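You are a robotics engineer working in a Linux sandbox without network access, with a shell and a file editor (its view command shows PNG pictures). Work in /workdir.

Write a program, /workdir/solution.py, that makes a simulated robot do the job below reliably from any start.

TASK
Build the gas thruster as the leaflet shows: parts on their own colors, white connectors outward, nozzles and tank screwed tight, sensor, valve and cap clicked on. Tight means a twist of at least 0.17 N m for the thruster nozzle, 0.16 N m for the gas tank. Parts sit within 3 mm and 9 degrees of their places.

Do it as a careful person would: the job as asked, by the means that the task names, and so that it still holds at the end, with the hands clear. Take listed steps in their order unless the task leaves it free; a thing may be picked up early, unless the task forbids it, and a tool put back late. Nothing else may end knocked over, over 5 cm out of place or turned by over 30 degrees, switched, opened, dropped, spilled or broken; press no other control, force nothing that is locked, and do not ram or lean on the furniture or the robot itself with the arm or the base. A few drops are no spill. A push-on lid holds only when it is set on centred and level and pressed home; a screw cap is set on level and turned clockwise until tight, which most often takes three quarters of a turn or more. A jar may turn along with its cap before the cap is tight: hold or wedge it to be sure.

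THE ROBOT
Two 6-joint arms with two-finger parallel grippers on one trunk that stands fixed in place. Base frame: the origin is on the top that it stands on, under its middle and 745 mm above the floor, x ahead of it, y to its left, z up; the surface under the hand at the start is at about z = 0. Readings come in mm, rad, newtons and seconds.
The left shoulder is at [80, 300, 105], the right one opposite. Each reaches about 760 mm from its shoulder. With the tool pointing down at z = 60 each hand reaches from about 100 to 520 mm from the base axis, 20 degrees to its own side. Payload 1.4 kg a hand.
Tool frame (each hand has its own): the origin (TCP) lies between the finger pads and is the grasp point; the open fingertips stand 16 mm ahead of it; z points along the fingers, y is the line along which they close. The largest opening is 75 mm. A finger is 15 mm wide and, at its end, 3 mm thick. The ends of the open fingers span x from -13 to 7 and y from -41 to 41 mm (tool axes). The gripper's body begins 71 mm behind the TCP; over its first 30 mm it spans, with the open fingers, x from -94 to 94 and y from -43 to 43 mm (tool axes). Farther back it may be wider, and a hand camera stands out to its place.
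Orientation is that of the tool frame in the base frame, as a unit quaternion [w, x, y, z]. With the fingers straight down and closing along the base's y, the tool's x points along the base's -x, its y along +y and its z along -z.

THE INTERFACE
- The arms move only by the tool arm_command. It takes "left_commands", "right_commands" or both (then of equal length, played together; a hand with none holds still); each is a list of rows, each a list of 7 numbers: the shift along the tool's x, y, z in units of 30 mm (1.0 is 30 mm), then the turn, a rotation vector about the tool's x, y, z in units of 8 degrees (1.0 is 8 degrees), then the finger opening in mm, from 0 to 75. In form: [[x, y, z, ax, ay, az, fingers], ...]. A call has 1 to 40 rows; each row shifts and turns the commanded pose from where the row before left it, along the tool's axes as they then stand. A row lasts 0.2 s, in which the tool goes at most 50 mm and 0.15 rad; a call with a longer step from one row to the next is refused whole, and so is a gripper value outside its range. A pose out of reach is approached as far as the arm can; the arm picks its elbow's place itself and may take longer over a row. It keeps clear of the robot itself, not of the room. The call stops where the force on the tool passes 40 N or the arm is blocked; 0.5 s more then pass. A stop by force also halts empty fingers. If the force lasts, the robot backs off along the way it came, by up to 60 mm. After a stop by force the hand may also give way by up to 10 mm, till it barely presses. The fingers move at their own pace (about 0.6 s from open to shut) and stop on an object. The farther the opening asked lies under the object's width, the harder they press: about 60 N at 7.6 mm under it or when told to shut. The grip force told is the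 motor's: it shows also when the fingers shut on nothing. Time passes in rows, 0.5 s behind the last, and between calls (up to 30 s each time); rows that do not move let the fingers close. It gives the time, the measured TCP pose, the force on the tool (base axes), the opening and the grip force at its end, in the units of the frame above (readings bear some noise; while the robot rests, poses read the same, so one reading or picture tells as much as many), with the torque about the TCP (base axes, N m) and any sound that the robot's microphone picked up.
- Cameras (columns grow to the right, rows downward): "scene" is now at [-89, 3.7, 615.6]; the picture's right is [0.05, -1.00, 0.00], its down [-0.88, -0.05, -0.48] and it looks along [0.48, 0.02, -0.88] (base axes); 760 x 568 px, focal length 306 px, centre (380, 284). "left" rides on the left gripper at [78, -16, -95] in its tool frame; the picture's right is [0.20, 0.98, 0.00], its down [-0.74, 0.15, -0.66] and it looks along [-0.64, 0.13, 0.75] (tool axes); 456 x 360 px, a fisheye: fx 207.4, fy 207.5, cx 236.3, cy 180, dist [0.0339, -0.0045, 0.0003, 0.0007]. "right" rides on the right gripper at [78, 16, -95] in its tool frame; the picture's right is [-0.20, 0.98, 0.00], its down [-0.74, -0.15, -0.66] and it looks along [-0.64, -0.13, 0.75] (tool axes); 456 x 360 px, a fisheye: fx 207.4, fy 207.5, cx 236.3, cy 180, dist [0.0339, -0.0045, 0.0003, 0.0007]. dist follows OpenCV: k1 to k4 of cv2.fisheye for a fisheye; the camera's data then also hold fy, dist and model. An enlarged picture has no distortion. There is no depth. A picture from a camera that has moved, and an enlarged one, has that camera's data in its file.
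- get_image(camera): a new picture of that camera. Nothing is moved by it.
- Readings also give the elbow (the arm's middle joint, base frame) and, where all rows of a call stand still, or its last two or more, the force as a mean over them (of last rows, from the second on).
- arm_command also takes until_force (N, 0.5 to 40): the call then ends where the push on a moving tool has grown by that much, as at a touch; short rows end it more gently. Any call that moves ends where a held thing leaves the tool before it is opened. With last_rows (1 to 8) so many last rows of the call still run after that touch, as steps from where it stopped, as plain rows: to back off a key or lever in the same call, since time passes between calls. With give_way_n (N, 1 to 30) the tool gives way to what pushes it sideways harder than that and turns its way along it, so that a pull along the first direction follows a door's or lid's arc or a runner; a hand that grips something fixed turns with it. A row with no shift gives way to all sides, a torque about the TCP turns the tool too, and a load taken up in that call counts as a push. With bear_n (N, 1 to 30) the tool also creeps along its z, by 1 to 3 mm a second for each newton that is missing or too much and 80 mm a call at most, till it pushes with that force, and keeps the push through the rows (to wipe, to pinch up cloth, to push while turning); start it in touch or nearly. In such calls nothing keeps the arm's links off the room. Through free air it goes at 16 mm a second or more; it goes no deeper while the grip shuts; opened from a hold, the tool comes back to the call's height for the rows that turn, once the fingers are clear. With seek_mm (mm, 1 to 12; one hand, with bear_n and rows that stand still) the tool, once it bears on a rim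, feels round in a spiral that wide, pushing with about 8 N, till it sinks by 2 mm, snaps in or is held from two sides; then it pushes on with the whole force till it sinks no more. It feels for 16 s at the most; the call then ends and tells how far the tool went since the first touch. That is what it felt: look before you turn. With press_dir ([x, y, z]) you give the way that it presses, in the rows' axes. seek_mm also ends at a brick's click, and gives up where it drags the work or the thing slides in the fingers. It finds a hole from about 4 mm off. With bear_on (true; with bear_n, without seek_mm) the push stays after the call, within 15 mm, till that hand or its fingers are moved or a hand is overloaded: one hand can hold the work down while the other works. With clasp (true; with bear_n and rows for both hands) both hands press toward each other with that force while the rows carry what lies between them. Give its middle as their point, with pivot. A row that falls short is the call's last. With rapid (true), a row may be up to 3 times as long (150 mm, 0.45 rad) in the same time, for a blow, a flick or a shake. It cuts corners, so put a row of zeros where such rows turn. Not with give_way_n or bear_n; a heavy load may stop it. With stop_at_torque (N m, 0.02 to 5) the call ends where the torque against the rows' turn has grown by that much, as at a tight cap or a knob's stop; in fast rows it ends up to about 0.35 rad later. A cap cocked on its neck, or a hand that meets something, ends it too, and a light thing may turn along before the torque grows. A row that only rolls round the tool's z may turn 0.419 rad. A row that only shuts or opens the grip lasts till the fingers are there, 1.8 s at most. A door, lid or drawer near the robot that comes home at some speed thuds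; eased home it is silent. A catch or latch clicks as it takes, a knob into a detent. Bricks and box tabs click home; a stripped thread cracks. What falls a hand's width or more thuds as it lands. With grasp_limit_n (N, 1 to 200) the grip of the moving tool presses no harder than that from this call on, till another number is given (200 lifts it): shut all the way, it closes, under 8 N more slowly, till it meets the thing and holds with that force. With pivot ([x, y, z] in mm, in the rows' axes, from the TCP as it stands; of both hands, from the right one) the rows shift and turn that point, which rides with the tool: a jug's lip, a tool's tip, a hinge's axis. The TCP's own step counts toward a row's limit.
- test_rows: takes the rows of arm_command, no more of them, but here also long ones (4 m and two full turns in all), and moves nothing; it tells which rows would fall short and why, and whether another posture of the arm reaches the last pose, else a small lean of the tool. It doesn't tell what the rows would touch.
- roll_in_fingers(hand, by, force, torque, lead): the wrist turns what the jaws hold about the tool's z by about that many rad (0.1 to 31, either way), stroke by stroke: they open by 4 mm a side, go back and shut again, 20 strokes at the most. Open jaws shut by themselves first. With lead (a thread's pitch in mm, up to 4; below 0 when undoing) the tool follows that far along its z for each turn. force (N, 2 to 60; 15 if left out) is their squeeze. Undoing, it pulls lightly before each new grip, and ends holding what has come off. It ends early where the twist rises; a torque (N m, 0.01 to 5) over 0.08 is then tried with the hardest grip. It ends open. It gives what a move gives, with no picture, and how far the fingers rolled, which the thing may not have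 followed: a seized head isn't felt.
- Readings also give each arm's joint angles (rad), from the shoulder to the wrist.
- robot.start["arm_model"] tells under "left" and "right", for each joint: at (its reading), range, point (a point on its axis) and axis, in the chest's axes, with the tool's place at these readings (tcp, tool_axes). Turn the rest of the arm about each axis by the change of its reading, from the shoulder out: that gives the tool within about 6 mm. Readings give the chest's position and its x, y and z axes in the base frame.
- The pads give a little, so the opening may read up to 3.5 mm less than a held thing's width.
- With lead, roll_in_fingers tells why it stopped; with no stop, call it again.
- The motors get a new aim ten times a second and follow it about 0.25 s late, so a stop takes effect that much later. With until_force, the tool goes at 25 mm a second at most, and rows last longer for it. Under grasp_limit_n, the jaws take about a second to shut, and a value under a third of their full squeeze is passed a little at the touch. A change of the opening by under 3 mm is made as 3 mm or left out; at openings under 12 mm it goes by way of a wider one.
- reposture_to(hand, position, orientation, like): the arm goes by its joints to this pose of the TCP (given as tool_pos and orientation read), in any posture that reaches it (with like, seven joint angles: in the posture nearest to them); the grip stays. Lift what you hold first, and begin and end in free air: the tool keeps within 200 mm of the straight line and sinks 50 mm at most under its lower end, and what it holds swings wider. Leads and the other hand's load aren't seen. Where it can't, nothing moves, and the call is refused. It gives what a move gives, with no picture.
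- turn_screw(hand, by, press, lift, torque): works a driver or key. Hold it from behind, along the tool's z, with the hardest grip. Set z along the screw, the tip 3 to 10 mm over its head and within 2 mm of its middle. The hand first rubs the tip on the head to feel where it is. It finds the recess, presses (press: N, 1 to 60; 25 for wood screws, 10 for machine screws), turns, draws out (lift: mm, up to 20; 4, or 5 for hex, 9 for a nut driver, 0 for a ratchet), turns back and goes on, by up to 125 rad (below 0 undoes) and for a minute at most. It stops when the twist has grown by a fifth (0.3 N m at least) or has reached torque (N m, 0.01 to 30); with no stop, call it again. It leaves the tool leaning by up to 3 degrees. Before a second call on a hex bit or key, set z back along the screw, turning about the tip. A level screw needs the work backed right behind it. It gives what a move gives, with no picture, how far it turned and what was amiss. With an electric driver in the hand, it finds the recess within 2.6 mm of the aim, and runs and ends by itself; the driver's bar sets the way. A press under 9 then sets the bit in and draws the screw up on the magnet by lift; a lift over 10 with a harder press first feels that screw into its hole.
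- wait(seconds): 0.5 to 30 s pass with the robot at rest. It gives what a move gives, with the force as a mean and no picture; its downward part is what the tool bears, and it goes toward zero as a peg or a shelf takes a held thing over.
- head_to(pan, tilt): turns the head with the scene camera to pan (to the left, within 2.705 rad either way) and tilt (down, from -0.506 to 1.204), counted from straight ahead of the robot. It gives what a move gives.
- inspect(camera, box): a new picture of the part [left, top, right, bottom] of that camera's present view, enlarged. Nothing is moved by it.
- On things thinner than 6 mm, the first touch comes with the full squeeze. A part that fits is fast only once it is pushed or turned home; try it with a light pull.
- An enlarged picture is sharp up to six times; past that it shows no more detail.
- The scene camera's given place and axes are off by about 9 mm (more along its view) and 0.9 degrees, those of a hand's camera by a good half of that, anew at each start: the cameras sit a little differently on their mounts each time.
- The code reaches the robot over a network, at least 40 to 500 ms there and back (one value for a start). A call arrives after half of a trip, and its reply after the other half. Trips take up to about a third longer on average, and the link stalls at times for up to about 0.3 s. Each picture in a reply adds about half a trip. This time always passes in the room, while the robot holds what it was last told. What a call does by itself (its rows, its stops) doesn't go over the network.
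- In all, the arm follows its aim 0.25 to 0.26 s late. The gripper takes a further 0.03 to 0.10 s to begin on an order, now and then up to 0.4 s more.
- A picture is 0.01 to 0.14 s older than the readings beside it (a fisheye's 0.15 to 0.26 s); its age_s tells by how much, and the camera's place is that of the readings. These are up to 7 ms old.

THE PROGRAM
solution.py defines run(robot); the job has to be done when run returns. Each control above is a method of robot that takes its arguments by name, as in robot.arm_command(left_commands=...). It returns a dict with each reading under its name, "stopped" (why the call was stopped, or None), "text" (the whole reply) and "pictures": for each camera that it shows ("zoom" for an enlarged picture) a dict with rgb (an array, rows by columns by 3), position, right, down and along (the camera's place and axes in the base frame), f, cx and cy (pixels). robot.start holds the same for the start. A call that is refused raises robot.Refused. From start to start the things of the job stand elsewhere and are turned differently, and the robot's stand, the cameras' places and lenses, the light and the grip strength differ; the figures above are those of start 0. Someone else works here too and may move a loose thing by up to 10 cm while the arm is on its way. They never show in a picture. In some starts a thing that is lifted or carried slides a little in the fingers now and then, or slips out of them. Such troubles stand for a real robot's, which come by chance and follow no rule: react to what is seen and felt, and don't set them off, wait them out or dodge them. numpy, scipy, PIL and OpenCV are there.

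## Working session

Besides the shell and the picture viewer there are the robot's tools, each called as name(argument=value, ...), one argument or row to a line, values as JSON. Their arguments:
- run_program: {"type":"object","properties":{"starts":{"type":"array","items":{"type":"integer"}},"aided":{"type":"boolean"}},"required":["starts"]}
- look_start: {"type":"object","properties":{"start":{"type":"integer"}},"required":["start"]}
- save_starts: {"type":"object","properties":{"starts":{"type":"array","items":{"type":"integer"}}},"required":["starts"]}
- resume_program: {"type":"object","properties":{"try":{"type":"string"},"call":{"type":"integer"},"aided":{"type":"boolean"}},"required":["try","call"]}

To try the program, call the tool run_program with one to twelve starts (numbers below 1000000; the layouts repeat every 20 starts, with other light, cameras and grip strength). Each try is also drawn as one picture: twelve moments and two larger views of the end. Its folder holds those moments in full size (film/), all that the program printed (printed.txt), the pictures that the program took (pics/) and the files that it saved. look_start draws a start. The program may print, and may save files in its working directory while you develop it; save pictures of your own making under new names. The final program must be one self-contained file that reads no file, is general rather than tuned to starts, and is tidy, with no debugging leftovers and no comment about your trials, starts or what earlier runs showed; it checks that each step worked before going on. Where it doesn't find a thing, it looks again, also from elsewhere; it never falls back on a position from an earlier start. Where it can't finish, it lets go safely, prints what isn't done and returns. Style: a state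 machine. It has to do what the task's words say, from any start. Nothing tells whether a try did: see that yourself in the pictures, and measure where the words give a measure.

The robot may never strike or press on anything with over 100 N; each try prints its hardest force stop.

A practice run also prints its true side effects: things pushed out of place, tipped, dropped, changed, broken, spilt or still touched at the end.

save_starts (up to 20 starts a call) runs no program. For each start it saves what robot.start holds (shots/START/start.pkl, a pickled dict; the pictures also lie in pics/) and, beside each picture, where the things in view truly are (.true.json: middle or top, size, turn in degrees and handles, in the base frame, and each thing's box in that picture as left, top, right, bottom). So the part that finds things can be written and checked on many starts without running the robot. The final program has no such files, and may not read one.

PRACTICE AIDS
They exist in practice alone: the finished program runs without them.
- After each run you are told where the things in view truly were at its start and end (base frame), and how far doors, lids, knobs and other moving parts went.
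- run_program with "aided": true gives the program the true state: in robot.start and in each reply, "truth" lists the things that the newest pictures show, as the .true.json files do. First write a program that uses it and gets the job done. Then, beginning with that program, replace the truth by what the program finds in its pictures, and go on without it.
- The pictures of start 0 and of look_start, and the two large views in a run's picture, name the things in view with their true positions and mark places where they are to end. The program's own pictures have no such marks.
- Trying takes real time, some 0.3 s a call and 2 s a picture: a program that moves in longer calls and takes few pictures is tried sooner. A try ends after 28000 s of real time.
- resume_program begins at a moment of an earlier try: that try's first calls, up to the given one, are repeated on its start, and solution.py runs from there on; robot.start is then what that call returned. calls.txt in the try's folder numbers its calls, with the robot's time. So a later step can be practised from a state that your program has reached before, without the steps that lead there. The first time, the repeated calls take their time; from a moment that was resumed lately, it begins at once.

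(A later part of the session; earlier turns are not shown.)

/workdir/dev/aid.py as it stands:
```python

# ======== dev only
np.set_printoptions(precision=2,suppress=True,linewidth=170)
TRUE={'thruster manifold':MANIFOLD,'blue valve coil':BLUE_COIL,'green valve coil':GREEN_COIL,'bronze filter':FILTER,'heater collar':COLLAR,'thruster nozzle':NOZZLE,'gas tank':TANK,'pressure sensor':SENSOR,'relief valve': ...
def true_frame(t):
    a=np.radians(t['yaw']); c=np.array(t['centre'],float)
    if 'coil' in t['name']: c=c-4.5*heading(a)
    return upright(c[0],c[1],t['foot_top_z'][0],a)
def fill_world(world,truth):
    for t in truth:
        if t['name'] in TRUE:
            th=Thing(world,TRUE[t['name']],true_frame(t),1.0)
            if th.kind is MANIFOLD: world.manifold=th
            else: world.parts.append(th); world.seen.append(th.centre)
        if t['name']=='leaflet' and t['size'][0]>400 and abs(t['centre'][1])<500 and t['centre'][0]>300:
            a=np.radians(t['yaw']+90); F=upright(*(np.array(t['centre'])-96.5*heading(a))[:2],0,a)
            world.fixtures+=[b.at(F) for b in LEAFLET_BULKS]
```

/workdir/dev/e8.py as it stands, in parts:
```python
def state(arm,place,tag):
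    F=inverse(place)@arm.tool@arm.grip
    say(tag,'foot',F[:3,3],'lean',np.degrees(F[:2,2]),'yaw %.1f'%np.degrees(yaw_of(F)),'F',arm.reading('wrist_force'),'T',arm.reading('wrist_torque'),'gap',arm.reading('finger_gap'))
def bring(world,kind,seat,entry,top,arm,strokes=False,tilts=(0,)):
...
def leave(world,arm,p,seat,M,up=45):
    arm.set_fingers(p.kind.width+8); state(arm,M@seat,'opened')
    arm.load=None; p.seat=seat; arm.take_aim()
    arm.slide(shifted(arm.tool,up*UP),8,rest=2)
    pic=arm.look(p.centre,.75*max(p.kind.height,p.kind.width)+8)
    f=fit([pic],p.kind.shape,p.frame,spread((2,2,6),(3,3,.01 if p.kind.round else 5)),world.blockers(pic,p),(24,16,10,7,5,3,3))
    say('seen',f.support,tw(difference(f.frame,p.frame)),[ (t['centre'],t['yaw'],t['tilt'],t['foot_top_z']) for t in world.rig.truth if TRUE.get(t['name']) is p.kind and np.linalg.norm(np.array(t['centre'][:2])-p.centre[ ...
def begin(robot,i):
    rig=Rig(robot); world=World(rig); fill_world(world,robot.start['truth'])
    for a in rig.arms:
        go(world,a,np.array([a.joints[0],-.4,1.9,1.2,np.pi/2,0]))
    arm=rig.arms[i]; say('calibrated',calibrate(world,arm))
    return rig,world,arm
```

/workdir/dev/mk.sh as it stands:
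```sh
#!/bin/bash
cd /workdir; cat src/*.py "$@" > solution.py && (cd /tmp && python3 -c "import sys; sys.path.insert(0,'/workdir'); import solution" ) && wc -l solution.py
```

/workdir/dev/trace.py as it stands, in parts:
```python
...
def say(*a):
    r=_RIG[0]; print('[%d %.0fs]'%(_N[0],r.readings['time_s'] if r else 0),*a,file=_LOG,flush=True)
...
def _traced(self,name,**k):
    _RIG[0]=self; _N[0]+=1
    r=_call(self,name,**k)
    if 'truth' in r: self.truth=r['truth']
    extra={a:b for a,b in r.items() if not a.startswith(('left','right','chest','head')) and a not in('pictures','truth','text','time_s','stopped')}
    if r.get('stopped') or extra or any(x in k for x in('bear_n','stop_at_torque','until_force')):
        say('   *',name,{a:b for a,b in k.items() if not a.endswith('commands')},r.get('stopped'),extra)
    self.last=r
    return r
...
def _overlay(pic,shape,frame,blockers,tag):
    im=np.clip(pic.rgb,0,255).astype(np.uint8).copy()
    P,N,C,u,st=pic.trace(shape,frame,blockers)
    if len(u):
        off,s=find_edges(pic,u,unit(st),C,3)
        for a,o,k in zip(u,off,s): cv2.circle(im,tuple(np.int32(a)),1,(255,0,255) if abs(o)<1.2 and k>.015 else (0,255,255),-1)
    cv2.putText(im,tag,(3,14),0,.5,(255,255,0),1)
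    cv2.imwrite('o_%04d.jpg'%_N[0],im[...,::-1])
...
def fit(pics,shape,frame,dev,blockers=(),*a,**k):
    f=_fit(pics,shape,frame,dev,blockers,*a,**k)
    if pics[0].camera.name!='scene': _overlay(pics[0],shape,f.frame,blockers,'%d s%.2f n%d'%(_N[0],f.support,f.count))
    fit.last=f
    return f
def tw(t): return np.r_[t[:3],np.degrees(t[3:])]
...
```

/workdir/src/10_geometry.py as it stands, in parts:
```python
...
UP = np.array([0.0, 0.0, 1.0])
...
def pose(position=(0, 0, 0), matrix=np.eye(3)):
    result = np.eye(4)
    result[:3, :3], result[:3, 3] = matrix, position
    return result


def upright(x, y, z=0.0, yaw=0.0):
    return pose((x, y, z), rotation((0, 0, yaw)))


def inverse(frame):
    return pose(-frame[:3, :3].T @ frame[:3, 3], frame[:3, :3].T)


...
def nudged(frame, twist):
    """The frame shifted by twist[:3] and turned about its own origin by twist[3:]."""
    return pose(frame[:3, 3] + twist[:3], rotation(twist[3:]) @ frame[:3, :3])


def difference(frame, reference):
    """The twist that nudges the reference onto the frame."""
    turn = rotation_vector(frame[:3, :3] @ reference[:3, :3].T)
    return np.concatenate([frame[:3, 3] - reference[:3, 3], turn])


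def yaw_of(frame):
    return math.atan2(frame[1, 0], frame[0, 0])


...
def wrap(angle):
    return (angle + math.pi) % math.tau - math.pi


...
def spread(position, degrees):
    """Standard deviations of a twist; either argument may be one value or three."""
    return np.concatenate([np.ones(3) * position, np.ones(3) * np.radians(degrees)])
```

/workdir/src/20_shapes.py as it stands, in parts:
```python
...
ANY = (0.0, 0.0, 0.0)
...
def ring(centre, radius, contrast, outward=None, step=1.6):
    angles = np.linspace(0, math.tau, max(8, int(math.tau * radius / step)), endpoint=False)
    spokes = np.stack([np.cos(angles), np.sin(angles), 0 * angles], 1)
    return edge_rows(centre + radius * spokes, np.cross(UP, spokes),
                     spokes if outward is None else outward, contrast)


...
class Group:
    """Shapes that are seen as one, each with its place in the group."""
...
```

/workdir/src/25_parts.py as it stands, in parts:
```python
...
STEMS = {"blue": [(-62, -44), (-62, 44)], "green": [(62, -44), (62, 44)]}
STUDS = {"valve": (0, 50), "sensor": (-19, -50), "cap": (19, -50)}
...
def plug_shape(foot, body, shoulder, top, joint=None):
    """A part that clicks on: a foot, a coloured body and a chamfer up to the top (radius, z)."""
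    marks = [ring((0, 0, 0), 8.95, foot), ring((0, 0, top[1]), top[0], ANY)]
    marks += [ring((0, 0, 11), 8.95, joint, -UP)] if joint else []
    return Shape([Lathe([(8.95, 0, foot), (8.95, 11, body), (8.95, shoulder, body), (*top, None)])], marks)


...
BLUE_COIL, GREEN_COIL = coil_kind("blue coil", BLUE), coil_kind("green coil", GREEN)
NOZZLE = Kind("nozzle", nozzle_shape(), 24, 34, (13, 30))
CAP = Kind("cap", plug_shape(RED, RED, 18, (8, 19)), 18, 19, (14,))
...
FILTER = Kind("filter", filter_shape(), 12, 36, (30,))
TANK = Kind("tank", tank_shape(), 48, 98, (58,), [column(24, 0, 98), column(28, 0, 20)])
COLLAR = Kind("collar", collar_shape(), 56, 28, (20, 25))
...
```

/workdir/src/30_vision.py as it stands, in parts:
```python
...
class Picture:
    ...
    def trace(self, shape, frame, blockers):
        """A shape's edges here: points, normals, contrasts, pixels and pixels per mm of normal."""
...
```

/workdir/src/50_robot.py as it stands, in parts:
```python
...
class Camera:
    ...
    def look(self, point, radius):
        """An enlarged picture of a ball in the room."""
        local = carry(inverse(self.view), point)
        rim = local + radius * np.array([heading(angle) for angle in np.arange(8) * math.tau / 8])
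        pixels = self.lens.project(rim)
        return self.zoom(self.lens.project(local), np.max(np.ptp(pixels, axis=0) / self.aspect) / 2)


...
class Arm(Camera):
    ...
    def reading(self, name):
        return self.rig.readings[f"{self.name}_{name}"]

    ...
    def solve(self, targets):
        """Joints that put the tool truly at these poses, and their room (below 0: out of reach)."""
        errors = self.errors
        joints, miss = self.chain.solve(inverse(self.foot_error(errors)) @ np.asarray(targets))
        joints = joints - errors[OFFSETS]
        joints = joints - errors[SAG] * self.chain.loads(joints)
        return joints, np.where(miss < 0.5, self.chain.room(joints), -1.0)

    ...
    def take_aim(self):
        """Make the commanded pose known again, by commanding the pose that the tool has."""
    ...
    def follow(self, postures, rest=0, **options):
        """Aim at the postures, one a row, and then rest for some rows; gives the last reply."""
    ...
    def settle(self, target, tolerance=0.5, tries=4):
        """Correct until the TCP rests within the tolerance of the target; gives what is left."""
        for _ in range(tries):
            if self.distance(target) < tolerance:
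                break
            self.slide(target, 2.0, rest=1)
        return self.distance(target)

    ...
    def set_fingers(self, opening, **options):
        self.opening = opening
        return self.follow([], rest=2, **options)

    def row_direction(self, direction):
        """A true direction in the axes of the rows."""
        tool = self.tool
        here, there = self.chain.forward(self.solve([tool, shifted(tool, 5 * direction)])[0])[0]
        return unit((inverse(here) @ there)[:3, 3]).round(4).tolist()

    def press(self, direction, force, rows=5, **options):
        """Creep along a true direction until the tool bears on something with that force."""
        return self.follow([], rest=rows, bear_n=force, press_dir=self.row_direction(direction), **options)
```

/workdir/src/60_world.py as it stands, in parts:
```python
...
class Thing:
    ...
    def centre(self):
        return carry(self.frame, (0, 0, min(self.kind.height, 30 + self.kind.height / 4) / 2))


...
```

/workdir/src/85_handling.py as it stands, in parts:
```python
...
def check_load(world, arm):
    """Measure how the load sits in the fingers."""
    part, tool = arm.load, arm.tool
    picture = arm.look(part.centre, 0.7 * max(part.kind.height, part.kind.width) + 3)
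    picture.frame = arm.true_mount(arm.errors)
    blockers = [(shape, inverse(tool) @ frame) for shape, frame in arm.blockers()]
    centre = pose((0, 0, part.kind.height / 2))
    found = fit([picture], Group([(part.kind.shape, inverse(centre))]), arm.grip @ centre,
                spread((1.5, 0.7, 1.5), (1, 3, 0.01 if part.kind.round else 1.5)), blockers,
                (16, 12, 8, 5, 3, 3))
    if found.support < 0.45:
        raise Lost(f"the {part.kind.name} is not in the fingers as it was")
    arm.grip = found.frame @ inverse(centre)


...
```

View /workdir/pics/a.png

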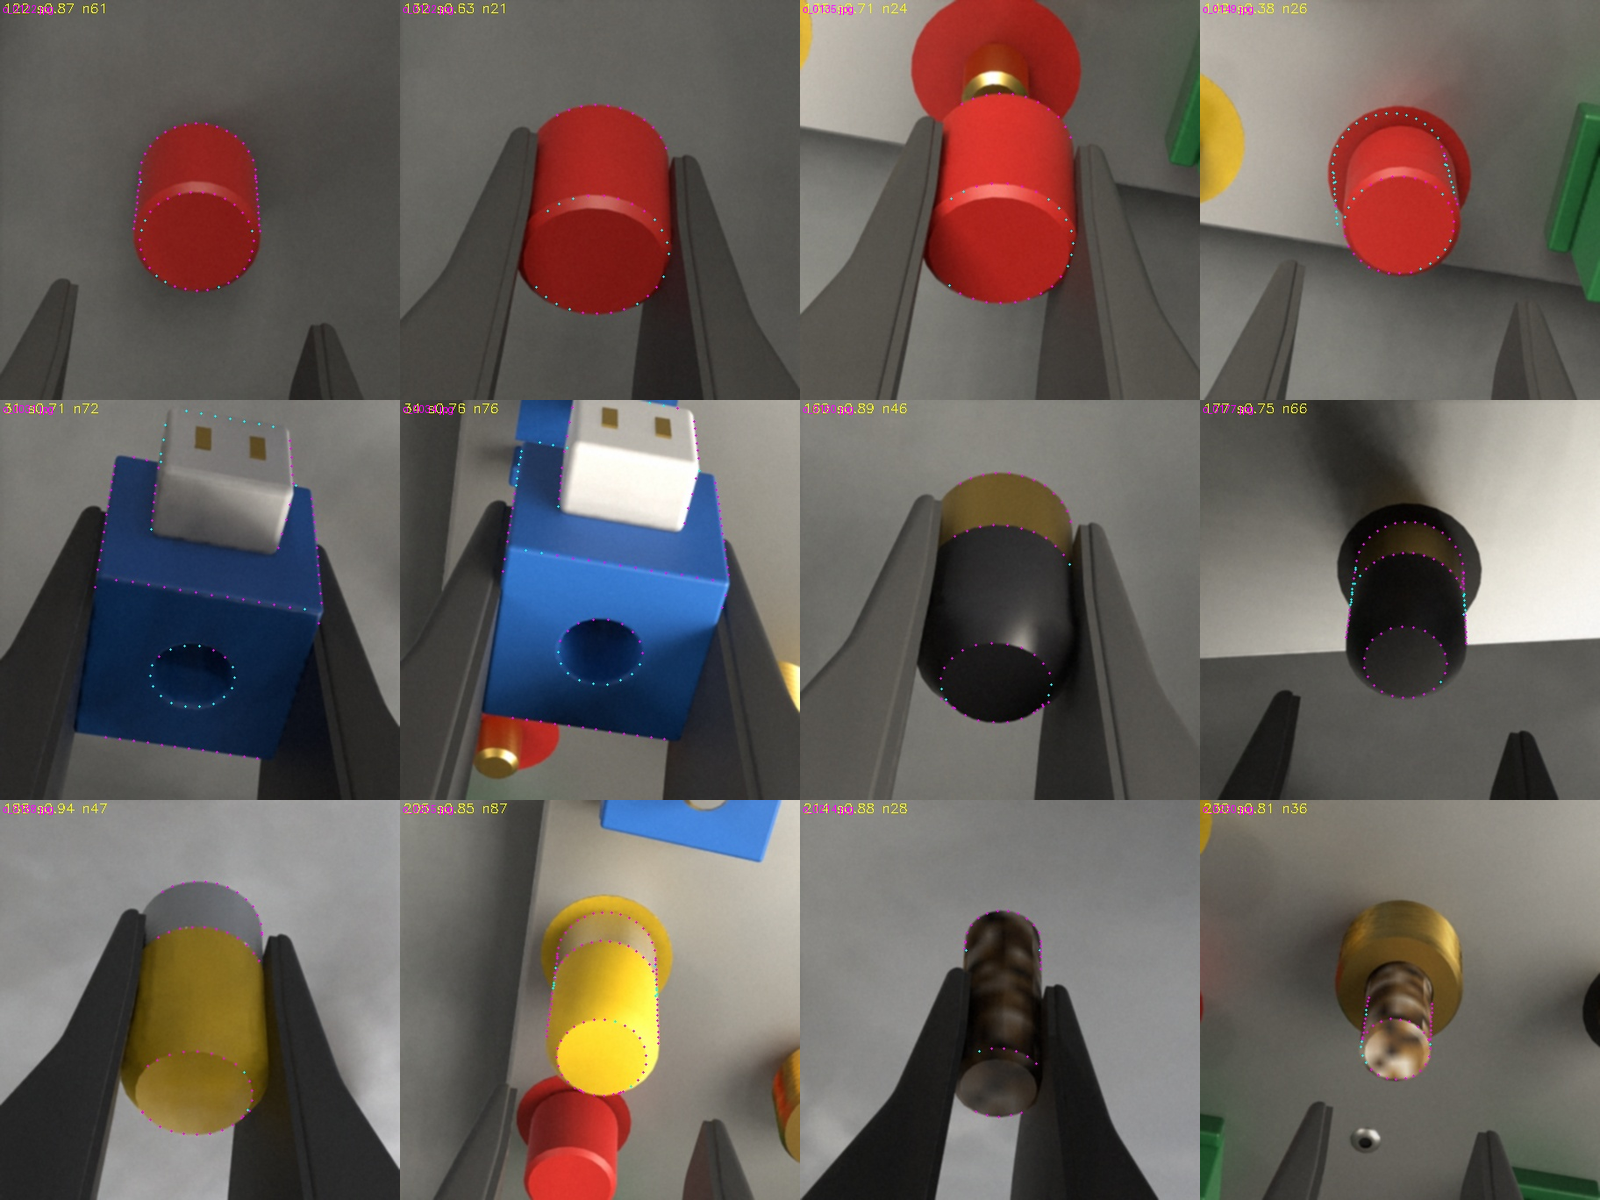

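```bash
cd /workdir; python3 - <<'E'
s=open('src/25_parts.py').read()
s=s.replace('''    marks = [ring((0, 0, 0), 8.95, foot), ring((0, 0, top[1]), top[0], ANY)]
    marks += [ring((0, 0, 11), 8.95, joint, -UP)] if joint else []
''','''    marks = [ring((0, 0, 0), 8.95, foot), ring((0, 0, top[1]), top[0], ANY),
             ring((0, 0, 11), 8.95, joint, -UP) if joint else ring((0, 0, shoulder), 8.95, ANY)]
''')
open('src/25_parts.py','w').write(s)
s=open('src/85_handling.py').read()
a=s.index("    found = fit([picture], Group([(part.kind.shape, inverse(centre))])"); b=s.index("    if found.support < 0.45:")
s=s[:a]+'''    shape, prior, down = Group([(part.kind.shape, inverse(centre))]), arm.grip @ centre, -tool[2, :3]
    deviation = spread((2, 0.7, 2.5), (1, 4, 0.01 if part.kind.round else 1.5))
    fits = [fit([picture], shape, nudged(prior, np.array([*(slide * down), 0, pitch, 0])), deviation, blockers,
                (10, 7, 5, 3, 3), prior) for slide in (0, 1.5, 3, 5, 8) for pitch in (0, -0.07, 0.07)]
    found = max(fits, key=lambda one: one.support - 0.02 * np.linalg.norm(difference(one.frame, prior) / deviation))
'''+s[b:]
open('src/85_handling.py','w').write(s)
s=open('dev/trace.py').read()
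s=s.replace("""    if pics[0].camera.name!='scene': _overlay(pics[0],shape,f.frame,blockers,'%d s%.2f n%d'%(_N[0],f.support,f.count))
    fit.last=f
""","""    if getattr(fit,'n',-1)!=_N[0] or f.support>fit.last.support:
        if pics[0].camera.name!='scene': _overlay(pics[0],shape,f.frame,blockers,'%d s%.2f n%d'%(_N[0],f.support,f.count))
        fit.last=f; fit.n=_N[0]
""")
s=s.replace("if not a.startswith(('left','right','chest','head'))","if not a.startswith(('left','right','chest','head','stopped in')) and 'of its own' not in a")
open('dev/trace.py','w').write(s)
E
cat > dev/e10.py <<'E'
def about(point,angle): return pose(point)@upright(0,0,0,angle)@pose(-point)
def turn(arm,point,angle,step=.06,**o):
    tool=arm.tool; n=math.ceil(abs(angle)/step)
    P,room=arm.solve([about(point,-angle*k/n)@tool for k in range(n+1)])
    arm.aim=P[0]
    return arm.follow(P[1:],**o)
def screw_test(world,arm,p,seat,M,b,strokes,piece,limit):
    rig=world.rig; total=0; S=M@seat
    arm.press(-UP,5); state(arm,S,'pressed')
    start=arm.tool; z0=0
    for k in range(strokes):
        done=0
        while done<min(b.stroke,np.radians(121))-piece+.01:
            y0=yaw_of(arm.tool@arm.grip)
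            r=turn(arm,(arm.tool@arm.grip)[:3,3],piece,bear_n=5,press_dir=arm.row_direction(-UP),rest=2)
            d=-wrap(yaw_of(arm.tool@arm.grip)-y0); done+=piece; total+=d
            state(arm,S,'turn %.0f'%np.degrees(total))
            if abs(arm.reading('wrist_torque')[2])>limit or 'heard' in r: return
        h=arm.tool[2,3]
        arm.set_fingers(p.kind.width+8); g=arm.grip; arm.load=None; p.seat=seat; arm.take_aim()
        back=about(S[:3,3],done)@arm.tool
        turn(arm,S[:3,3],-done,.14,rest=2)
        pic=arm.look(p.centre,.75*max(p.kind.height,p.kind.width)+4)
        say('   truth',[ (t['name'][-8:],t['centre'],t['yaw'],t['tilt'],t['foot_top_z']) for t in world.rig.truth if t['name']=='thruster manifold' or TRUE.get(t['name']) is p.kind and np.linalg.norm(np.array(t['centre'][:2])-p.centre[:2])<20])
        T=start.copy(); T[2,3]=h
        arm.settle(T,.6,3); arm.set_fingers(0); arm.load=p; p.seat=None; state(arm,S,'regripped')
def run(robot):
    rig,world,arm=begin(robot,0)
    n=0
    for x,y in STEMS['blue']+STEMS['green']:
        if n>=2: break
        r=bring(world,BLUE_COIL if x<0 else GREEN_COIL,upright(x,y,14,0 if x>0 else np.pi),42,33,arm,tilts=(0,12))
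        if not r: continue
        p,seat,M,b=r
        arm.press(-UP,5); state(arm,M@seat,'pressed')
        leave(world,arm,p,seat,M)
        r=bring(world,NOZZLE,upright(x,y,38),20,9,arm,True,tilts=(0,12))
        if not r: continue
        p,seat,M,b=r
        screw_test(world,arm,p,seat,M,b,8,np.radians(15),(.3,1.0)[n]); n+=1
        leave(world,arm,p,seat,M)
    r=bring(world,CAP,upright(*STUDS['cap'],14),20,10,arm,tilts=(0,12))
    if r:
        p,seat,M,b=r
        for f in(5,16,22,28): arm.press(-UP,f,rows=8); state(arm,M@seat,'pressed %d'%f)
        leave(world,arm,p,seat,M)
    r=bring(world,FILTER,upright(0,0,14),24,14,arm,tilts=(0,12))
    if r:
        p,seat,M,b=r
        arm.press(-UP,5); state(arm,M@seat,'pressed')
        leave(world,arm,p,seat,M)
    r=bring(world,TANK,upright(0,0,14),45,36,arm,True,tilts=(0,12))
    if r:
        p,seat,M,b=r
        screw_test(world,arm,p,seat,M,b,10,np.radians(15),.6)
        leave(world,arm,p,seat,M,60)
        r=bring(world,COLLAR,upright(0,0,34),86,78,arm,tilts=(0,12,24))
        if r:
            p,seat,M,b=r
            for k in range(3): arm.press(-UP,4); state(arm,M@seat,'pressed')
            leave(world,arm,p,seat,M,90)
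E
dev/mk.sh dev/aid.py dev/trace.py dev/e8.py dev/e10.py
```

```text
1527 solution.py
```

run_program(
  starts=[10,2],
  aided=true,
)

```text
start 10: the program crashed; ended at 325 s after 203 calls; force stops 0; side effects: none; picture: runs/012_start10/film.png
truly, at the start (base frame, mm): thruster manifold middle [228.0, 195.0, 24.0], turned 169.0 degrees; blue valve coil middle [626.0, 140.0, 12.0], turned 111.0 degrees; blue valve coil middle [404.0, 260.0, 12.0], turned 46.0 degrees; green valve coil middle [350.0, 312.0, 12.0], turned 37.0 degrees; green valve coil middle [92.0, -77.0, 12.0], turned -4.0 degrees; bronze filter middle [455.0, 375.0, 18.0], turned -139.0 degrees; heater collar middle [8.0, -120.0, 14.0], turned -68.0 degrees; thruster nozzle middle [513.0, 250.0, 17.0], turned 102.0 degrees; thruster nozzle middle [447.0, 297.0, 17.0], turned -53.0 degrees; thruster nozzle middle [213.0, -92.0, 17.0], turned -132.0 degrees; thruster nozzle middle [246.0, -3.0, 17.0], turned 42.0 degrees; gas tank middle [117.0, 23.0, 49.0], turned 25.0 degrees; pressure sensor middle [463.0, 132.0, 17.0], turned 65.0 degrees; relief valve middle [625.0, 228.0, 14.0], turned -73.0 degrees; fill port cap middle [391.0, 139.0, 10.0], turned -26.0 degrees; leaflet middle [458.0, -77.0, 133.0], turned -134.0 degrees
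truly, at the end (base frame, mm): thruster manifold middle [230.0, 196.0, 24.0], turned 169.0 degrees; blue valve coil middle [626.0, 140.0, 12.0], turned 111.0 degrees; blue valve coil middle [381.0, 211.0, 17.0], turned -8.0 degrees; green valve coil middle [350.0, 312.0, 12.0], turned 37.0 degrees; green valve coil middle [92.0, -77.0, 12.0], turned -4.0 degrees; bronze filter middle [455.0, 375.0, 18.0], turned -139.0 degrees; heater collar middle [8.0, -120.0, 14.0], turned -68.0 degrees; thruster nozzle middle [513.0, 250.0, 17.0], turned 102.0 degrees; thruster nozzle middle [447.0, 297.0, 17.0], turned -53.0 degrees; thruster nozzle middle [213.0, -92.0, 17.0], turned -132.0 degrees; thruster nozzle middle [299.0, 227.0, 56.0], turned -91.0 degrees; gas tank middle [117.0, 23.0, 49.0], turned 25.0 degrees; pressure sensor middle [463.0, 132.0, 17.0], turned 65.0 degrees; relief valve middle [625.0, 228.0, 14.0], turned -73.0 degrees; fill port cap middle [391.0, 139.0, 10.0], turned -26.0 degrees; leaflet middle [458.0, -77.0, 133.0], turned -134.0 degrees
Traceback (most recent call last):
  File "solution.py", line 1498, in run
    r=bring(world,BLUE_COIL if x<0 else GREEN_COIL,upright(x,y,14,0 if x>0 else np.pi),42,33,arm,tilts=(0,12))
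  File "solution.py", line 1446, in bring
    pick(world,p,a)
    ~~~~^^^^^^^^^^^
  File "solution.py", line 1356, in pick
    raise Lost(f"the fingers did not close on the {part.kind.name}")
<run_path>.Lost: the fingers did not close on the green coil

start 2: the program crashed; ended at 719 s after 358 calls; force stops 0; side effects: th coil1 is still touched; th dust is still touched; picture: runs/012_start2/film.png
truly, at the start (base frame, mm): thruster manifold middle [204.0, 79.0, 24.0], turned -66.0 degrees; blue valve coil middle [323.0, 559.0, 12.0], turned -114.0 degrees; blue valve coil middle [414.0, 204.0, 12.0], turned -179.0 degrees; green valve coil middle [233.0, 278.0, 12.0], turned 72.0 degrees; green valve coil middle [451.0, 275.0, 12.0], turned -115.0 degrees; bronze filter middle [188.0, 290.0, 18.0], turned 141.0 degrees; heater collar middle [258.0, -155.0, 14.0], turned -143.0 degrees; thruster nozzle middle [380.0, 585.0, 17.0], turned -153.0 degrees; thruster nozzle middle [412.0, 407.0, 17.0], turned 130.0 degrees; thruster nozzle middle [337.0, 113.0, 17.0], turned -19.0 degrees; thruster nozzle middle [352.0, 222.0, 17.0], turned -8.0 degrees; gas tank middle [499.0, -139.0, 49.0], turned -149.0 degrees; pressure sensor middle [339.0, 359.0, 17.0], turned 7.0 degrees; relief valve middle [405.0, 106.0, 14.0], turned 107.0 degrees; fill port cap middle [415.0, 49.0, 10.0], turned 128.0 degrees; leaflet middle [629.0, 170.0, 133.0], turned -90.0 degrees
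truly, at the end (base frame, mm): thruster manifold middle [115.0, 142.0, 24.0], turned -123.0 degrees; blue valve coil middle [189.0, 174.0, 26.0], turned 60.0 degrees; blue valve coil middle [115.0, 223.0, 26.0], turned 64.0 degrees; green valve coil middle [233.0, 278.0, 12.0], turned 72.0 degrees; green valve coil middle [451.0, 275.0, 12.0], turned -115.0 degrees; bronze filter middle [188.0, 290.0, 18.0], turned 141.0 degrees; heater collar middle [258.0, -155.0, 14.0], turned -143.0 degrees; thruster nozzle middle [380.0, 585.0, 17.0], turned -153.0 degrees; thruster nozzle middle [412.0, 407.0, 17.0], turned 130.0 degrees; thruster nozzle middle [186.0, 170.0, 57.0], turned -127.0 degrees; thruster nozzle middle [113.0, 218.0, 57.0], turned 130.0 degrees; gas tank middle [499.0, -139.0, 49.0], turned -149.0 degrees; pressure sensor middle [339.0, 359.0, 17.0], turned 7.0 degrees; relief valve middle [405.0, 106.0, 14.0], turned 107.0 degrees; fill port cap middle [169.0, 41.0, 45.0], turned 116.0 degrees; yellow plug middle [293.0, -538.0, 7.0], turned -90.0 degrees
Traceback (most recent call last):
  File "solution.py", line 1508, in run
    r=bring(world,CAP,upright(*STUDS['cap'],14),20,10,arm,tilts=(0,12))
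  File "solution.py", line 1450, in bring
    M=check(world,arm,world.manifold,5,.3); check_load(world,arm)
  File "solution.py", line 1423, in check
    try: f=_check(world,arm,thing,*a,**k)
           ~~~~~~^^^^^^^^^^^^^^^^^^^^^^^^
  File "solution.py", line 1307, in check
    raise Lost(f"the {thing.kind.name} is not where it was")
<run_path>.Lost: the manifold is not where it was
```

```bash
cd /workdir; tail -n +10 runs/012_start10/log.txt | grep -v "\* arm_command {'bear_n': 5, 'press_dir': [^}]*} None {}" | cut -c1-260
```

```text
[20 30s] ==  blue coil 0 0 0 0.0
[22 33s] check left blue coil s0.91 n106 moved [ 0.75 -0.26 -0.03] local [ 0.42  0.02 -0.32 -0.35  0.26 -0.11]
[31 43s] load blue coil s0.77 n74 gap 23.3 at [ 0.08  0.18 20.54] change [-0.25  0.22  0.06  0.15 -0.02 -0.38]
[33 47s] check left manifold s0.97 n375 moved [ 0.02 -0.01  0.  ] local [-0.02 -0.01  0.14 -0.06  0.08 -0.09]
[34 47s] load blue coil s0.70 n68 gap 23.3 at [-0.28  0.37 20.97] change [-0.36  0.19  0.43 -0.24 -0.41  0.42]
[35 49s] slid foot [ 0.76  0.38 36.15] lean [-0.55  0.08] yaw 0.0 F [-3.5, 0.3, -1.4] T [0.06, 0.0, -0.01] gap 23.3
[40 54s] settled foot [ 1.31  0.15 34.79] lean [0.04 0.04] yaw 0.3 F [-0.3, 0.8, -0.8] T [0.02, 0.02, -0.02] gap 23.3
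[41 55s] pressed foot [ 3.71 -0.12 32.14] lean [-0.43  0.1 ] yaw 0.3 F [2.9, -0.9, 6.1] T [-0.02, -0.06, 0.01] gap 23.3
[42 56s] opened foot [ 2.92  0.06 29.28] lean [-0.2   0.13] yaw 0.4 F [1.3, 1.0, 2.5] T [0.05, 0.07, -0.04] gap 32.3
[45 59s] seen 0.5 [  0.12  -0.7  -20.39  -1.81   0.69   0.14] []
[45 59s] ==  nozzle 0 210 180 119.99999999999999
[47 64s] check left nozzle s0.72 n131 moved [-0.16 -0.   -0.  ] local [-0.12 -0.32 -0.7   0.09  0.    0.08]
[54 72s] load nozzle s0.66 n71 gap 21.3 at [ 0.46  0.17 19.05] change [ 1.    0.13  0.42  0.14 -0.19  0.  ]
[56 76s] check left manifold s0.90 n378 moved [0.06 0.03 0.05] local [ 0.22  0.19  0.21 -0.09  0.05  0.18]
[57 76s] load nozzle s0.82 n88 gap 21.3 at [ 0.26  0.16 19.2 ] change [-0.21 -0.01  0.15 -0.05 -0.24  0.  ]
[58 78s] slid foot [-0.36  1.35 10.27] lean [-0.15  0.09] yaw 0.1 F [0.2, 0.8, 0.4] T [0.03, 0.02, -0.04] gap 21.3
[63 84s] settled foot [ 0.76 -0.02 10.28] lean [-0.14  0.11] yaw 0.3 F [1.5, -0.5, 0.4] T [0.04, 0.0, -0.05] gap 21.3
[64 85s] pressed foot [-0.22 -0.39  4.07] lean [0.52 0.18] yaw 0.4 F [3.2, -1.0, 4.9] T [0.21, 0.22, -0.04] gap 21.3
[65 87s] turn 14 foot [-0.68  0.16  4.03] lean [1.04 0.23] yaw -13.9 F [3.9, -0.7, 8.2] T [0.08, 0.23, 0.09] gap 21.3
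[66 89s] turn 29 foot [-0.51  0.11  3.79] lean [ 0.74 -0.03] yaw -28.7 F [-0.2, -0.4, 7.8] T [-0.02, -0.25, 0.09] gap 21.3
[67 91s] turn 44 foot [-0.67  0.08  3.88] lean [ 0.97 -0.26] yaw -43.8 F [2.0, -1.8, 6.9] T [0.03, 0.07, 0.04] gap 21.3
[68 93s] turn 59 foot [-0.57 -0.09  3.75] lean [ 0.88 -0.57] yaw -58.4 F [3.3, -1.9, 7.0] T [0.05, -0.04, 0.07] gap 21.3
[69 95s] turn 74 foot [-0.61 -0.05  3.67] lean [ 0.68 -0.71] yaw -73.5 F [1.0, -0.9, 6.4] T [-0.08, -0.23, 0.01] gap 21.3
[70 97s] turn 89 foot [-0.32 -0.38  3.85] lean [ 0.4  -0.86] yaw -88.7 F [-0.1, -1.0, 7.7] T [-0.14, -0.25, 0.03] gap 21.3
[71 99s] turn 105 foot [-0.22 -0.2   3.45] lean [ 0.31 -0.75] yaw -104.1 F [0.3, -1.1, 6.7] T [-0.09, 0.15, 0.09] gap 21.3
[72 101s] turn 119 foot [-0.45 -0.32  3.54] lean [-0.14 -0.81] yaw -118.6 F [0.2, -1.1, 7.0] T [-0.24, -0.01, 0.02] gap 21.3
[76 107s]    truth [('manifold', [229.0, 195.0, 24.0], 169.0, 0, [0.0, 47.0]), ('r nozzle', [298.0, 227.0, 59.0], 27.0, 0, [42.0, 76.0])]
[78 110s] regripped foot [-0.16 -0.9   3.47] lean [0.49 0.02] yaw 1.0 F [-0.4, -0.1, -0.7] T [0.03, -0.06, -0.03] gap 22.4
[79 112s] turn 133 foot [-0.98 -0.21  3.12] lean [ 0.64 -0.01] yaw -13.1 F [1.6, 1.1, 7.8] T [-0.06, -0.1, 0.08] gap 22.4
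[80 114s] turn 148 foot [-1.12 -0.06  3.07] lean [ 0.68 -0.19] yaw -28.1 F [2.9, -0.4, 6.7] T [-0.12, -0.05, 0.06] gap 22.4
[81 116s] turn 163 foot [-0.65 -0.23  2.65] lean [ 0.9  -0.41] yaw -43.0 F [2.2, -0.9, 8.1] T [-0.1, -0.06, 0.08] gap 22.4
[82 118s] turn 178 foot [-0.76 -0.08  2.57] lean [ 0.65 -0.5 ] yaw -58.2 F [2.1, -1.6, 7.7] T [-0.1, 0.04, 0.05] gap 22.4
[83 120s] turn 193 foot [-0.56 -1.05  2.84] lean [ 0.57 -0.6 ] yaw -73.1 F [4.0, -2.9, 9.4] T [-0.01, -0.01, 0.09] gap 22.4
[84 122s] turn 208 foot [-0.66 -0.78  2.5 ] lean [ 0.32 -0.65] yaw -88.1 F [1.3, -2.0, 9.5] T [-0.23, -0.05, 0.04] gap 22.4
[85 124s] turn 223 foot [-1.27 -0.65  2.58] lean [ 0.21 -0.75] yaw -103.1 F [1.7, -1.7, 7.7] T [-0.08, 0.11, 0.07] gap 22.4
[86 126s] turn 238 foot [-0.97 -1.    2.4 ] lean [-0.16 -0.59] yaw -118.0 F [0.1, -0.7, 7.2] T [-0.27, -0.15, 0.04] gap 22.4
[90 132s]    truth [('manifold', [229.0, 196.0, 24.0], 169.0, 0, [0.0, 47.0]), ('r nozzle', [299.0, 227.0, 59.0], -93.0, 0, [42.0, 76.0])]
[94 137s] regripped foot [-1.04 -0.31  2.35] lean [0.42 0.1 ] yaw 0.7 F [-2.3, -0.1, 0.3] T [-0.04, -0.13, 0.01] gap 22.7
[95 139s] turn 252 foot [-1.27 -0.42  1.96] lean [ 0.79 -0.04] yaw -13.6 F [2.0, -1.2, 7.9] T [0.1, -0.02, 0.04] gap 22.4
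[96 141s] turn 267 foot [-1.6   0.    1.87] lean [ 1.   -0.05] yaw -28.5 F [-0.7, 1.0, 8.1] T [-0.1, 0.05, 0.04] gap 22.4
[97 143s] turn 282 foot [-1.61  0.06  1.79] lean [ 1.   -0.38] yaw -43.4 F [0.7, -0.5, 7.1] T [-0.06, -0.05, 0.04] gap 22.4
[98 145s] turn 297 foot [-1.57 -0.4   1.58] lean [ 0.64 -0.5 ] yaw -58.2 F [1.6, -0.6, 8.3] T [-0.19, -0.05, 0.03] gap 22.4
[99 147s] turn 312 foot [-1.62 -0.7   1.75] lean [ 0.57 -0.82] yaw -73.5 F [1.1, -0.3, 7.8] T [-0.11, 0.03, 0.09] gap 22.4
[100 149s] turn 327 foot [-1.32 -0.94  1.42] lean [ 0.3  -0.74] yaw -88.6 F [-1.2, -0.7, 7.2] T [-0.2, -0.06, 0.04] gap 22.4
[101 151s] turn 342 foot [-1.28 -1.39  1.46] lean [ 0.06 -0.82] yaw -103.2 F [-0.1, -1.4, 8.5] T [-0.23, -0.08, 0.04] gap 22.4
[102 153s] turn 358 foot [-1.47 -1.03  1.34] lean [-0.21 -0.66] yaw -118.9 F [-0.6, -2.0, 7.0] T [-0.02, 0.01, 0.04] gap 22.4
[106 159s]    truth [('manifold', [229.0, 196.0, 24.0], 169.0, 0, [0.0, 47.0]), ('r nozzle', [299.0, 227.0, 58.0], 149.0, 0, [41.0, 75.0])]
[110 164s] regripped foot [ 1.54 -0.55  1.  ] lean [0.27 0.14] yaw 0.5 F [0.8, -1.4, -0.6] T [-0.05, 0.07, 0.01] gap 21.3
[111 166s] turn 372 foot [ 0.84 -0.66  0.58] lean [ 0.54 -0.03] yaw -14.1 F [2.1, -0.8, 6.5] T [-0.07, -0.04, 0.06] gap 21.3
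[112 168s] turn 387 foot [ 0.98 -0.87  0.64] lean [ 0.9  -0.07] yaw -29.1 F [3.3, -1.1, 8.1] T [-0.14, -0.02, 0.06] gap 21.3
[113 170s] turn 402 foot [ 0.79 -1.28  0.6 ] lean [ 0.95 -0.13] yaw -44.2 F [1.6, -0.9, 8.4] T [-0.17, 0.05, 0.1] gap 21.3
[114 172s] turn 417 foot [ 0.46 -1.96  0.51] lean [ 0.97 -0.3 ] yaw -59.1 F [2.7, -1.2, 7.3] T [-0.11, 0.12, 0.1] gap 21.3
[115 174s] turn 432 foot [ 0.17 -2.27  0.56] lean [ 0.8  -0.45] yaw -74.3 F [1.1, -0.7, 7.1] T [-0.11, 0.14, 0.01] gap 21.3
[116 176s] turn 448 foot [-0.16 -2.74  0.3 ] lean [ 0.67 -0.52] yaw -89.4 F [2.9, -0.8, 8.1] T [-0.04, 0.34, 0.07] gap 21.3
[117 178s] turn 462 foot [-0.5  -3.41  0.36] lean [ 0.49 -0.53] yaw -104.0 F [1.2, -0.8, 6.9] T [-0.12, 0.07, 0.04] gap 21.3
[118 180s] turn 477 foot [-0.99 -3.58  0.38] lean [ 0.4  -0.38] yaw -119.1 F [1.4, -0.5, 7.3] T [-0.18, 0.04, 0.02] gap 21.3
[122 186s]    truth [('manifold', [230.0, 196.0, 24.0], 169.0, 0, [0.0, 47.0]), ('r nozzle', [299.0, 227.0, 58.0], 29.0, 0, [41.0, 75.0])]
[126 191s] regripped foot [-0.88 -0.21  0.42] lean [0.29 0.29] yaw 0.1 F [-1.6, 1.5, -0.2] T [-0.04, -0.07, 0.03] gap 22.7
[127 193s] turn 492 foot [-1.79 -0.22 -0.21] lean [0.58 0.11] yaw -14.7 F [3.4, -0.4, 6.6] T [0.02, -0.03, 0.13] gap 22.7
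[128 195s] turn 507 foot [-1.87 -0.04 -0.22] lean [0.65 0.19] yaw -29.7 F [2.9, 0.3, 7.0] T [-0.13, 0.21, 0.07] gap 22.7
[129 197s] turn 522 foot [-2.03  0.1  -0.13] lean [ 0.55 -0.03] yaw -44.4 F [0.0, -0.7, 8.8] T [-0.16, -0.1, 0.08] gap 22.7
[130 199s] turn 537 foot [-1.76 -0.26 -0.27] lean [ 0.72 -0.24] yaw -59.6 F [1.4, -1.4, 7.6] T [-0.09, 0.09, 0.06] gap 22.7
[131 201s] turn 552 foot [-1.69 -0.15 -0.38] lean [ 0.45 -0.48] yaw -74.2 F [0.1, -1.3, 6.6] T [-0.11, -0.21, 0.08] gap 22.7
[132 203s] turn 567 foot [-1.71 -0.58 -0.31] lean [ 0.44 -0.53] yaw -89.2 F [0.6, -1.3, 5.9] T [-0.02, -0.06, 0.06] gap 22.7
[133 205s] turn 582 foot [-1.82  0.09 -0.26] lean [ 0.25 -0.51] yaw -104.4 F [0.0, -0.5, 6.7] T [-0.18, -0.08, 0.06] gap 22.7
[134 207s] turn 597 foot [-1.51 -0.63 -0.57] lean [-0.02 -0.48] yaw -119.6 F [-0.9, -0.8, 8.1] T [-0.25, -0.25, 0.02] gap 22.7
[138 213s]    truth [('manifold', [230.0, 196.0, 24.0], 169.0, 0, [0.0, 47.0]), ('r nozzle', [299.0, 227.0, 58.0], -92.0, 0, [41.0, 75.0])]
[142 218s] regripped foot [-1.78  0.7  -0.38] lean [0.35 0.2 ] yaw -0.4 F [1.2, 1.1, 0.6] T [-0.04, 0.03, -0.02] gap 22.4
[143 220s] turn 611 foot [-2.13  0.33 -0.79] lean [0.63 0.01] yaw -14.4 F [2.5, -1.0, 7.6] T [0.05, -0.08, 0.04] gap 22.4
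[144 222s] turn 626 foot [-2.09  0.25 -0.55] lean [0.91 0.16] yaw -29.7 F [1.8, -0.1, 8.6] T [-0.22, 0.0, 0.02] gap 22.4
[145 224s] turn 641 foot [-2.2   0.11 -0.71] lean [ 0.97 -0.26] yaw -44.7 F [-0.2, 0.2, 6.6] T [-0.09, -0.07, 0.04] gap 22.4
[146 226s] turn 656 foot [-2.37  0.33 -0.88] lean [ 0.73 -0.36] yaw -59.5 F [1.7, 0.5, 7.9] T [-0.14, -0.01, 0.06] gap 22.4
[147 228s] turn 672 foot [-2.32 -0.23 -0.92] lean [ 0.56 -0.46] yaw -75.0 F [2.0, -1.3, 7.5] T [-0.08, -0.01, 0.01] gap 22.4
[148 230s] turn 686 foot [-2.46 -0.13 -0.93] lean [ 0.42 -0.65] yaw -89.1 F [0.2, -1.3, 7.5] T [-0.18, -0.12, 0.05] gap 22.4
[149 232s] turn 701 foot [-2.27 -0.15 -1.04] lean [ 0.22 -0.6 ] yaw -104.9 F [-0.2, -0.1, 7.9] T [-0.17, -0.05, 0.04] gap 22.4
[150 234s] turn 716 foot [-1.96 -0.44 -1.24] lean [ 0.04 -0.61] yaw -119.8 F [-0.6, -1.4, 7.7] T [-0.09, -0.06, 0.05] gap 22.4
[154 240s]    truth [('manifold', [229.0, 195.0, 24.0], 168.0, 0, [0.0, 47.0]), ('r nozzle', [299.0, 226.0, 57.0], 149.0, 0, [40.0, 74.0])]
[158 245s] regripped foot [-0.47  0.76 -1.22] lean [0.52 0.16] yaw 0.4 F [2.3, -0.3, 0.8] T [0.05, 0.14, 0.01] gap 21.3
[159 247s] turn 731 foot [-0.82  0.47 -1.6 ] lean [0.58 0.1 ] yaw -13.9 F [3.3, -0.1, 6.7] T [-0.26, 0.06, 0.1] gap 21.3
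[160 249s] turn 746 foot [-1.04  0.16 -1.62] lean [0.98 0.3 ] yaw -28.7 F [3.0, 0.5, 8.4] T [-0.41, 0.22, 0.09] gap 21.3
[161 251s] turn 760 foot [-1.03 -0.07 -1.72] lean [ 0.92 -0.06] yaw -43.5 F [2.9, 0.8, 6.9] T [-0.22, 0.19, 0.08] gap 21.3
[162 253s] turn 776 foot [-1.43 -0.49 -1.8 ] lean [ 0.95 -0.22] yaw -59.2 F [2.9, -0.5, 7.2] T [-0.15, 0.23, 0.06] gap 21.3
[163 255s] turn 791 foot [-1.53 -0.61 -1.93] lean [ 0.91 -0.37] yaw -74.1 F [0.8, 1.0, 7.5] T [-0.32, 0.27, 0.06] gap 21.3
[164 257s] turn 806 foot [-1.66 -1.18 -1.91] lean [ 0.8  -0.47] yaw -88.8 F [0.9, -0.7, 7.9] T [-0.1, 0.1, 0.04] gap 21.3
[165 259s] turn 821 foot [-1.99 -0.93 -2.2 ] lean [ 0.73 -0.51] yaw -104.2 F [3.0, -0.9, 9.3] T [-0.01, 0.36, 0.07] gap 21.3
[166 261s] turn 836 foot [-1.9  -1.33 -2.28] lean [ 0.35 -0.52] yaw -118.8 F [0.9, -1.4, 8.0] T [-0.17, -0.19, -0.01] gap 21.3
[170 267s]    truth [('manifold', [229.0, 195.0, 24.0], 169.0, 0, [0.0, 47.0]), ('r nozzle', [299.0, 226.0, 57.0], 29.0, 0, [40.0, 74.0])]
[174 272s] regripped foot [ 0.98  1.12 -2.97] lean [ 0.47 -0.13] yaw 0.2 F [2.6, -0.1, 0.0] T [0.04, 0.13, 0.02] gap 22.7
[175 274s] turn 850 foot [ 0.41  0.85 -3.4 ] lean [ 0.95 -0.07] yaw -13.9 F [2.9, -0.9, 6.8] T [-0.06, 0.02, 0.11] gap 22.7
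[176 276s] turn 865 foot [ 0.37  0.15 -3.28] lean [ 1.15 -0.1 ] yaw -29.1 F [-0.8, 1.7, 4.2] T [-0.27, -0.09, 0.08] gap 22.7
[177 278s] turn 880 foot [ 0.34 -0.39 -3.46] lean [ 1.12 -0.33] yaw -44.0 F [2.6, -0.5, 8.0] T [-0.2, 0.1, 0.07] gap 22.7
[178 279s] turn 895 foot [ 0.06 -1.07 -3.69] lean [ 0.99 -0.42] yaw -59.0 F [2.9, -0.7, 8.4] T [-0.16, 0.17, 0.05] gap 22.7
[179 281s] turn 910 foot [-0.61 -1.29 -3.72] lean [ 0.91 -0.58] yaw -73.9 F [3.0, -1.1, 8.3] T [-0.05, 0.36, 0.12] gap 22.7
[180 283s] turn 925 foot [-0.89 -1.96 -3.79] lean [ 0.75 -0.77] yaw -89.1 F [2.3, -0.9, 6.5] T [0.0, 0.23, 0.04] gap 22.7
[181 285s] turn 940 foot [-1.63 -2.3  -3.71] lean [ 0.56 -0.68] yaw -104.2 F [2.1, -1.0, 7.2] T [-0.13, 0.08, 0.07] gap 22.7
[182 287s] turn 955 foot [-2.17 -3.11 -3.84] lean [ 0.31 -0.59] yaw -119.2 F [0.3, -1.2, 7.8] T [-0.11, -0.04, 0.03] gap 22.7
[186 293s]    truth [('manifold', [229.0, 195.0, 24.0], 168.0, 0, [0.0, 47.0]), ('r nozzle', [299.0, 226.0, 56.0], -91.0, 0, [39.0, 73.0])]
[190 299s] regripped foot [ 0.24  0.36 -5.56] lean [0.36 0.19] yaw 0.4 F [0.4, 0.1, 0.5] T [-0.02, 0.01, 0.02] gap 22.7
[191 300s] opened foot [ 0.82 -0.19 -5.45] lean [0.43 0.12] yaw 0.1 F [0.6, -0.2, -0.2] T [0.01, 0.03, 0.02] gap 32.6
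[194 303s] seen 0.8333253471342327 [ 0.82 -0.09  1.23 -0.13 -0.01 -0.  ] [([299.0, 227.0, 56.0], -91.0, 0, [39.0, 73.0])]
[194 303s] no way blue coil
[194 303s] no way green coil
[194 303s] ==  green coil 0 180 180 0.0
[196 310s] check left green coil s0.83 n106 moved [0.3  0.09 0.07] local [ 0.03  0.02 -0.32 -0.39 -0.73  0.2 ]
```

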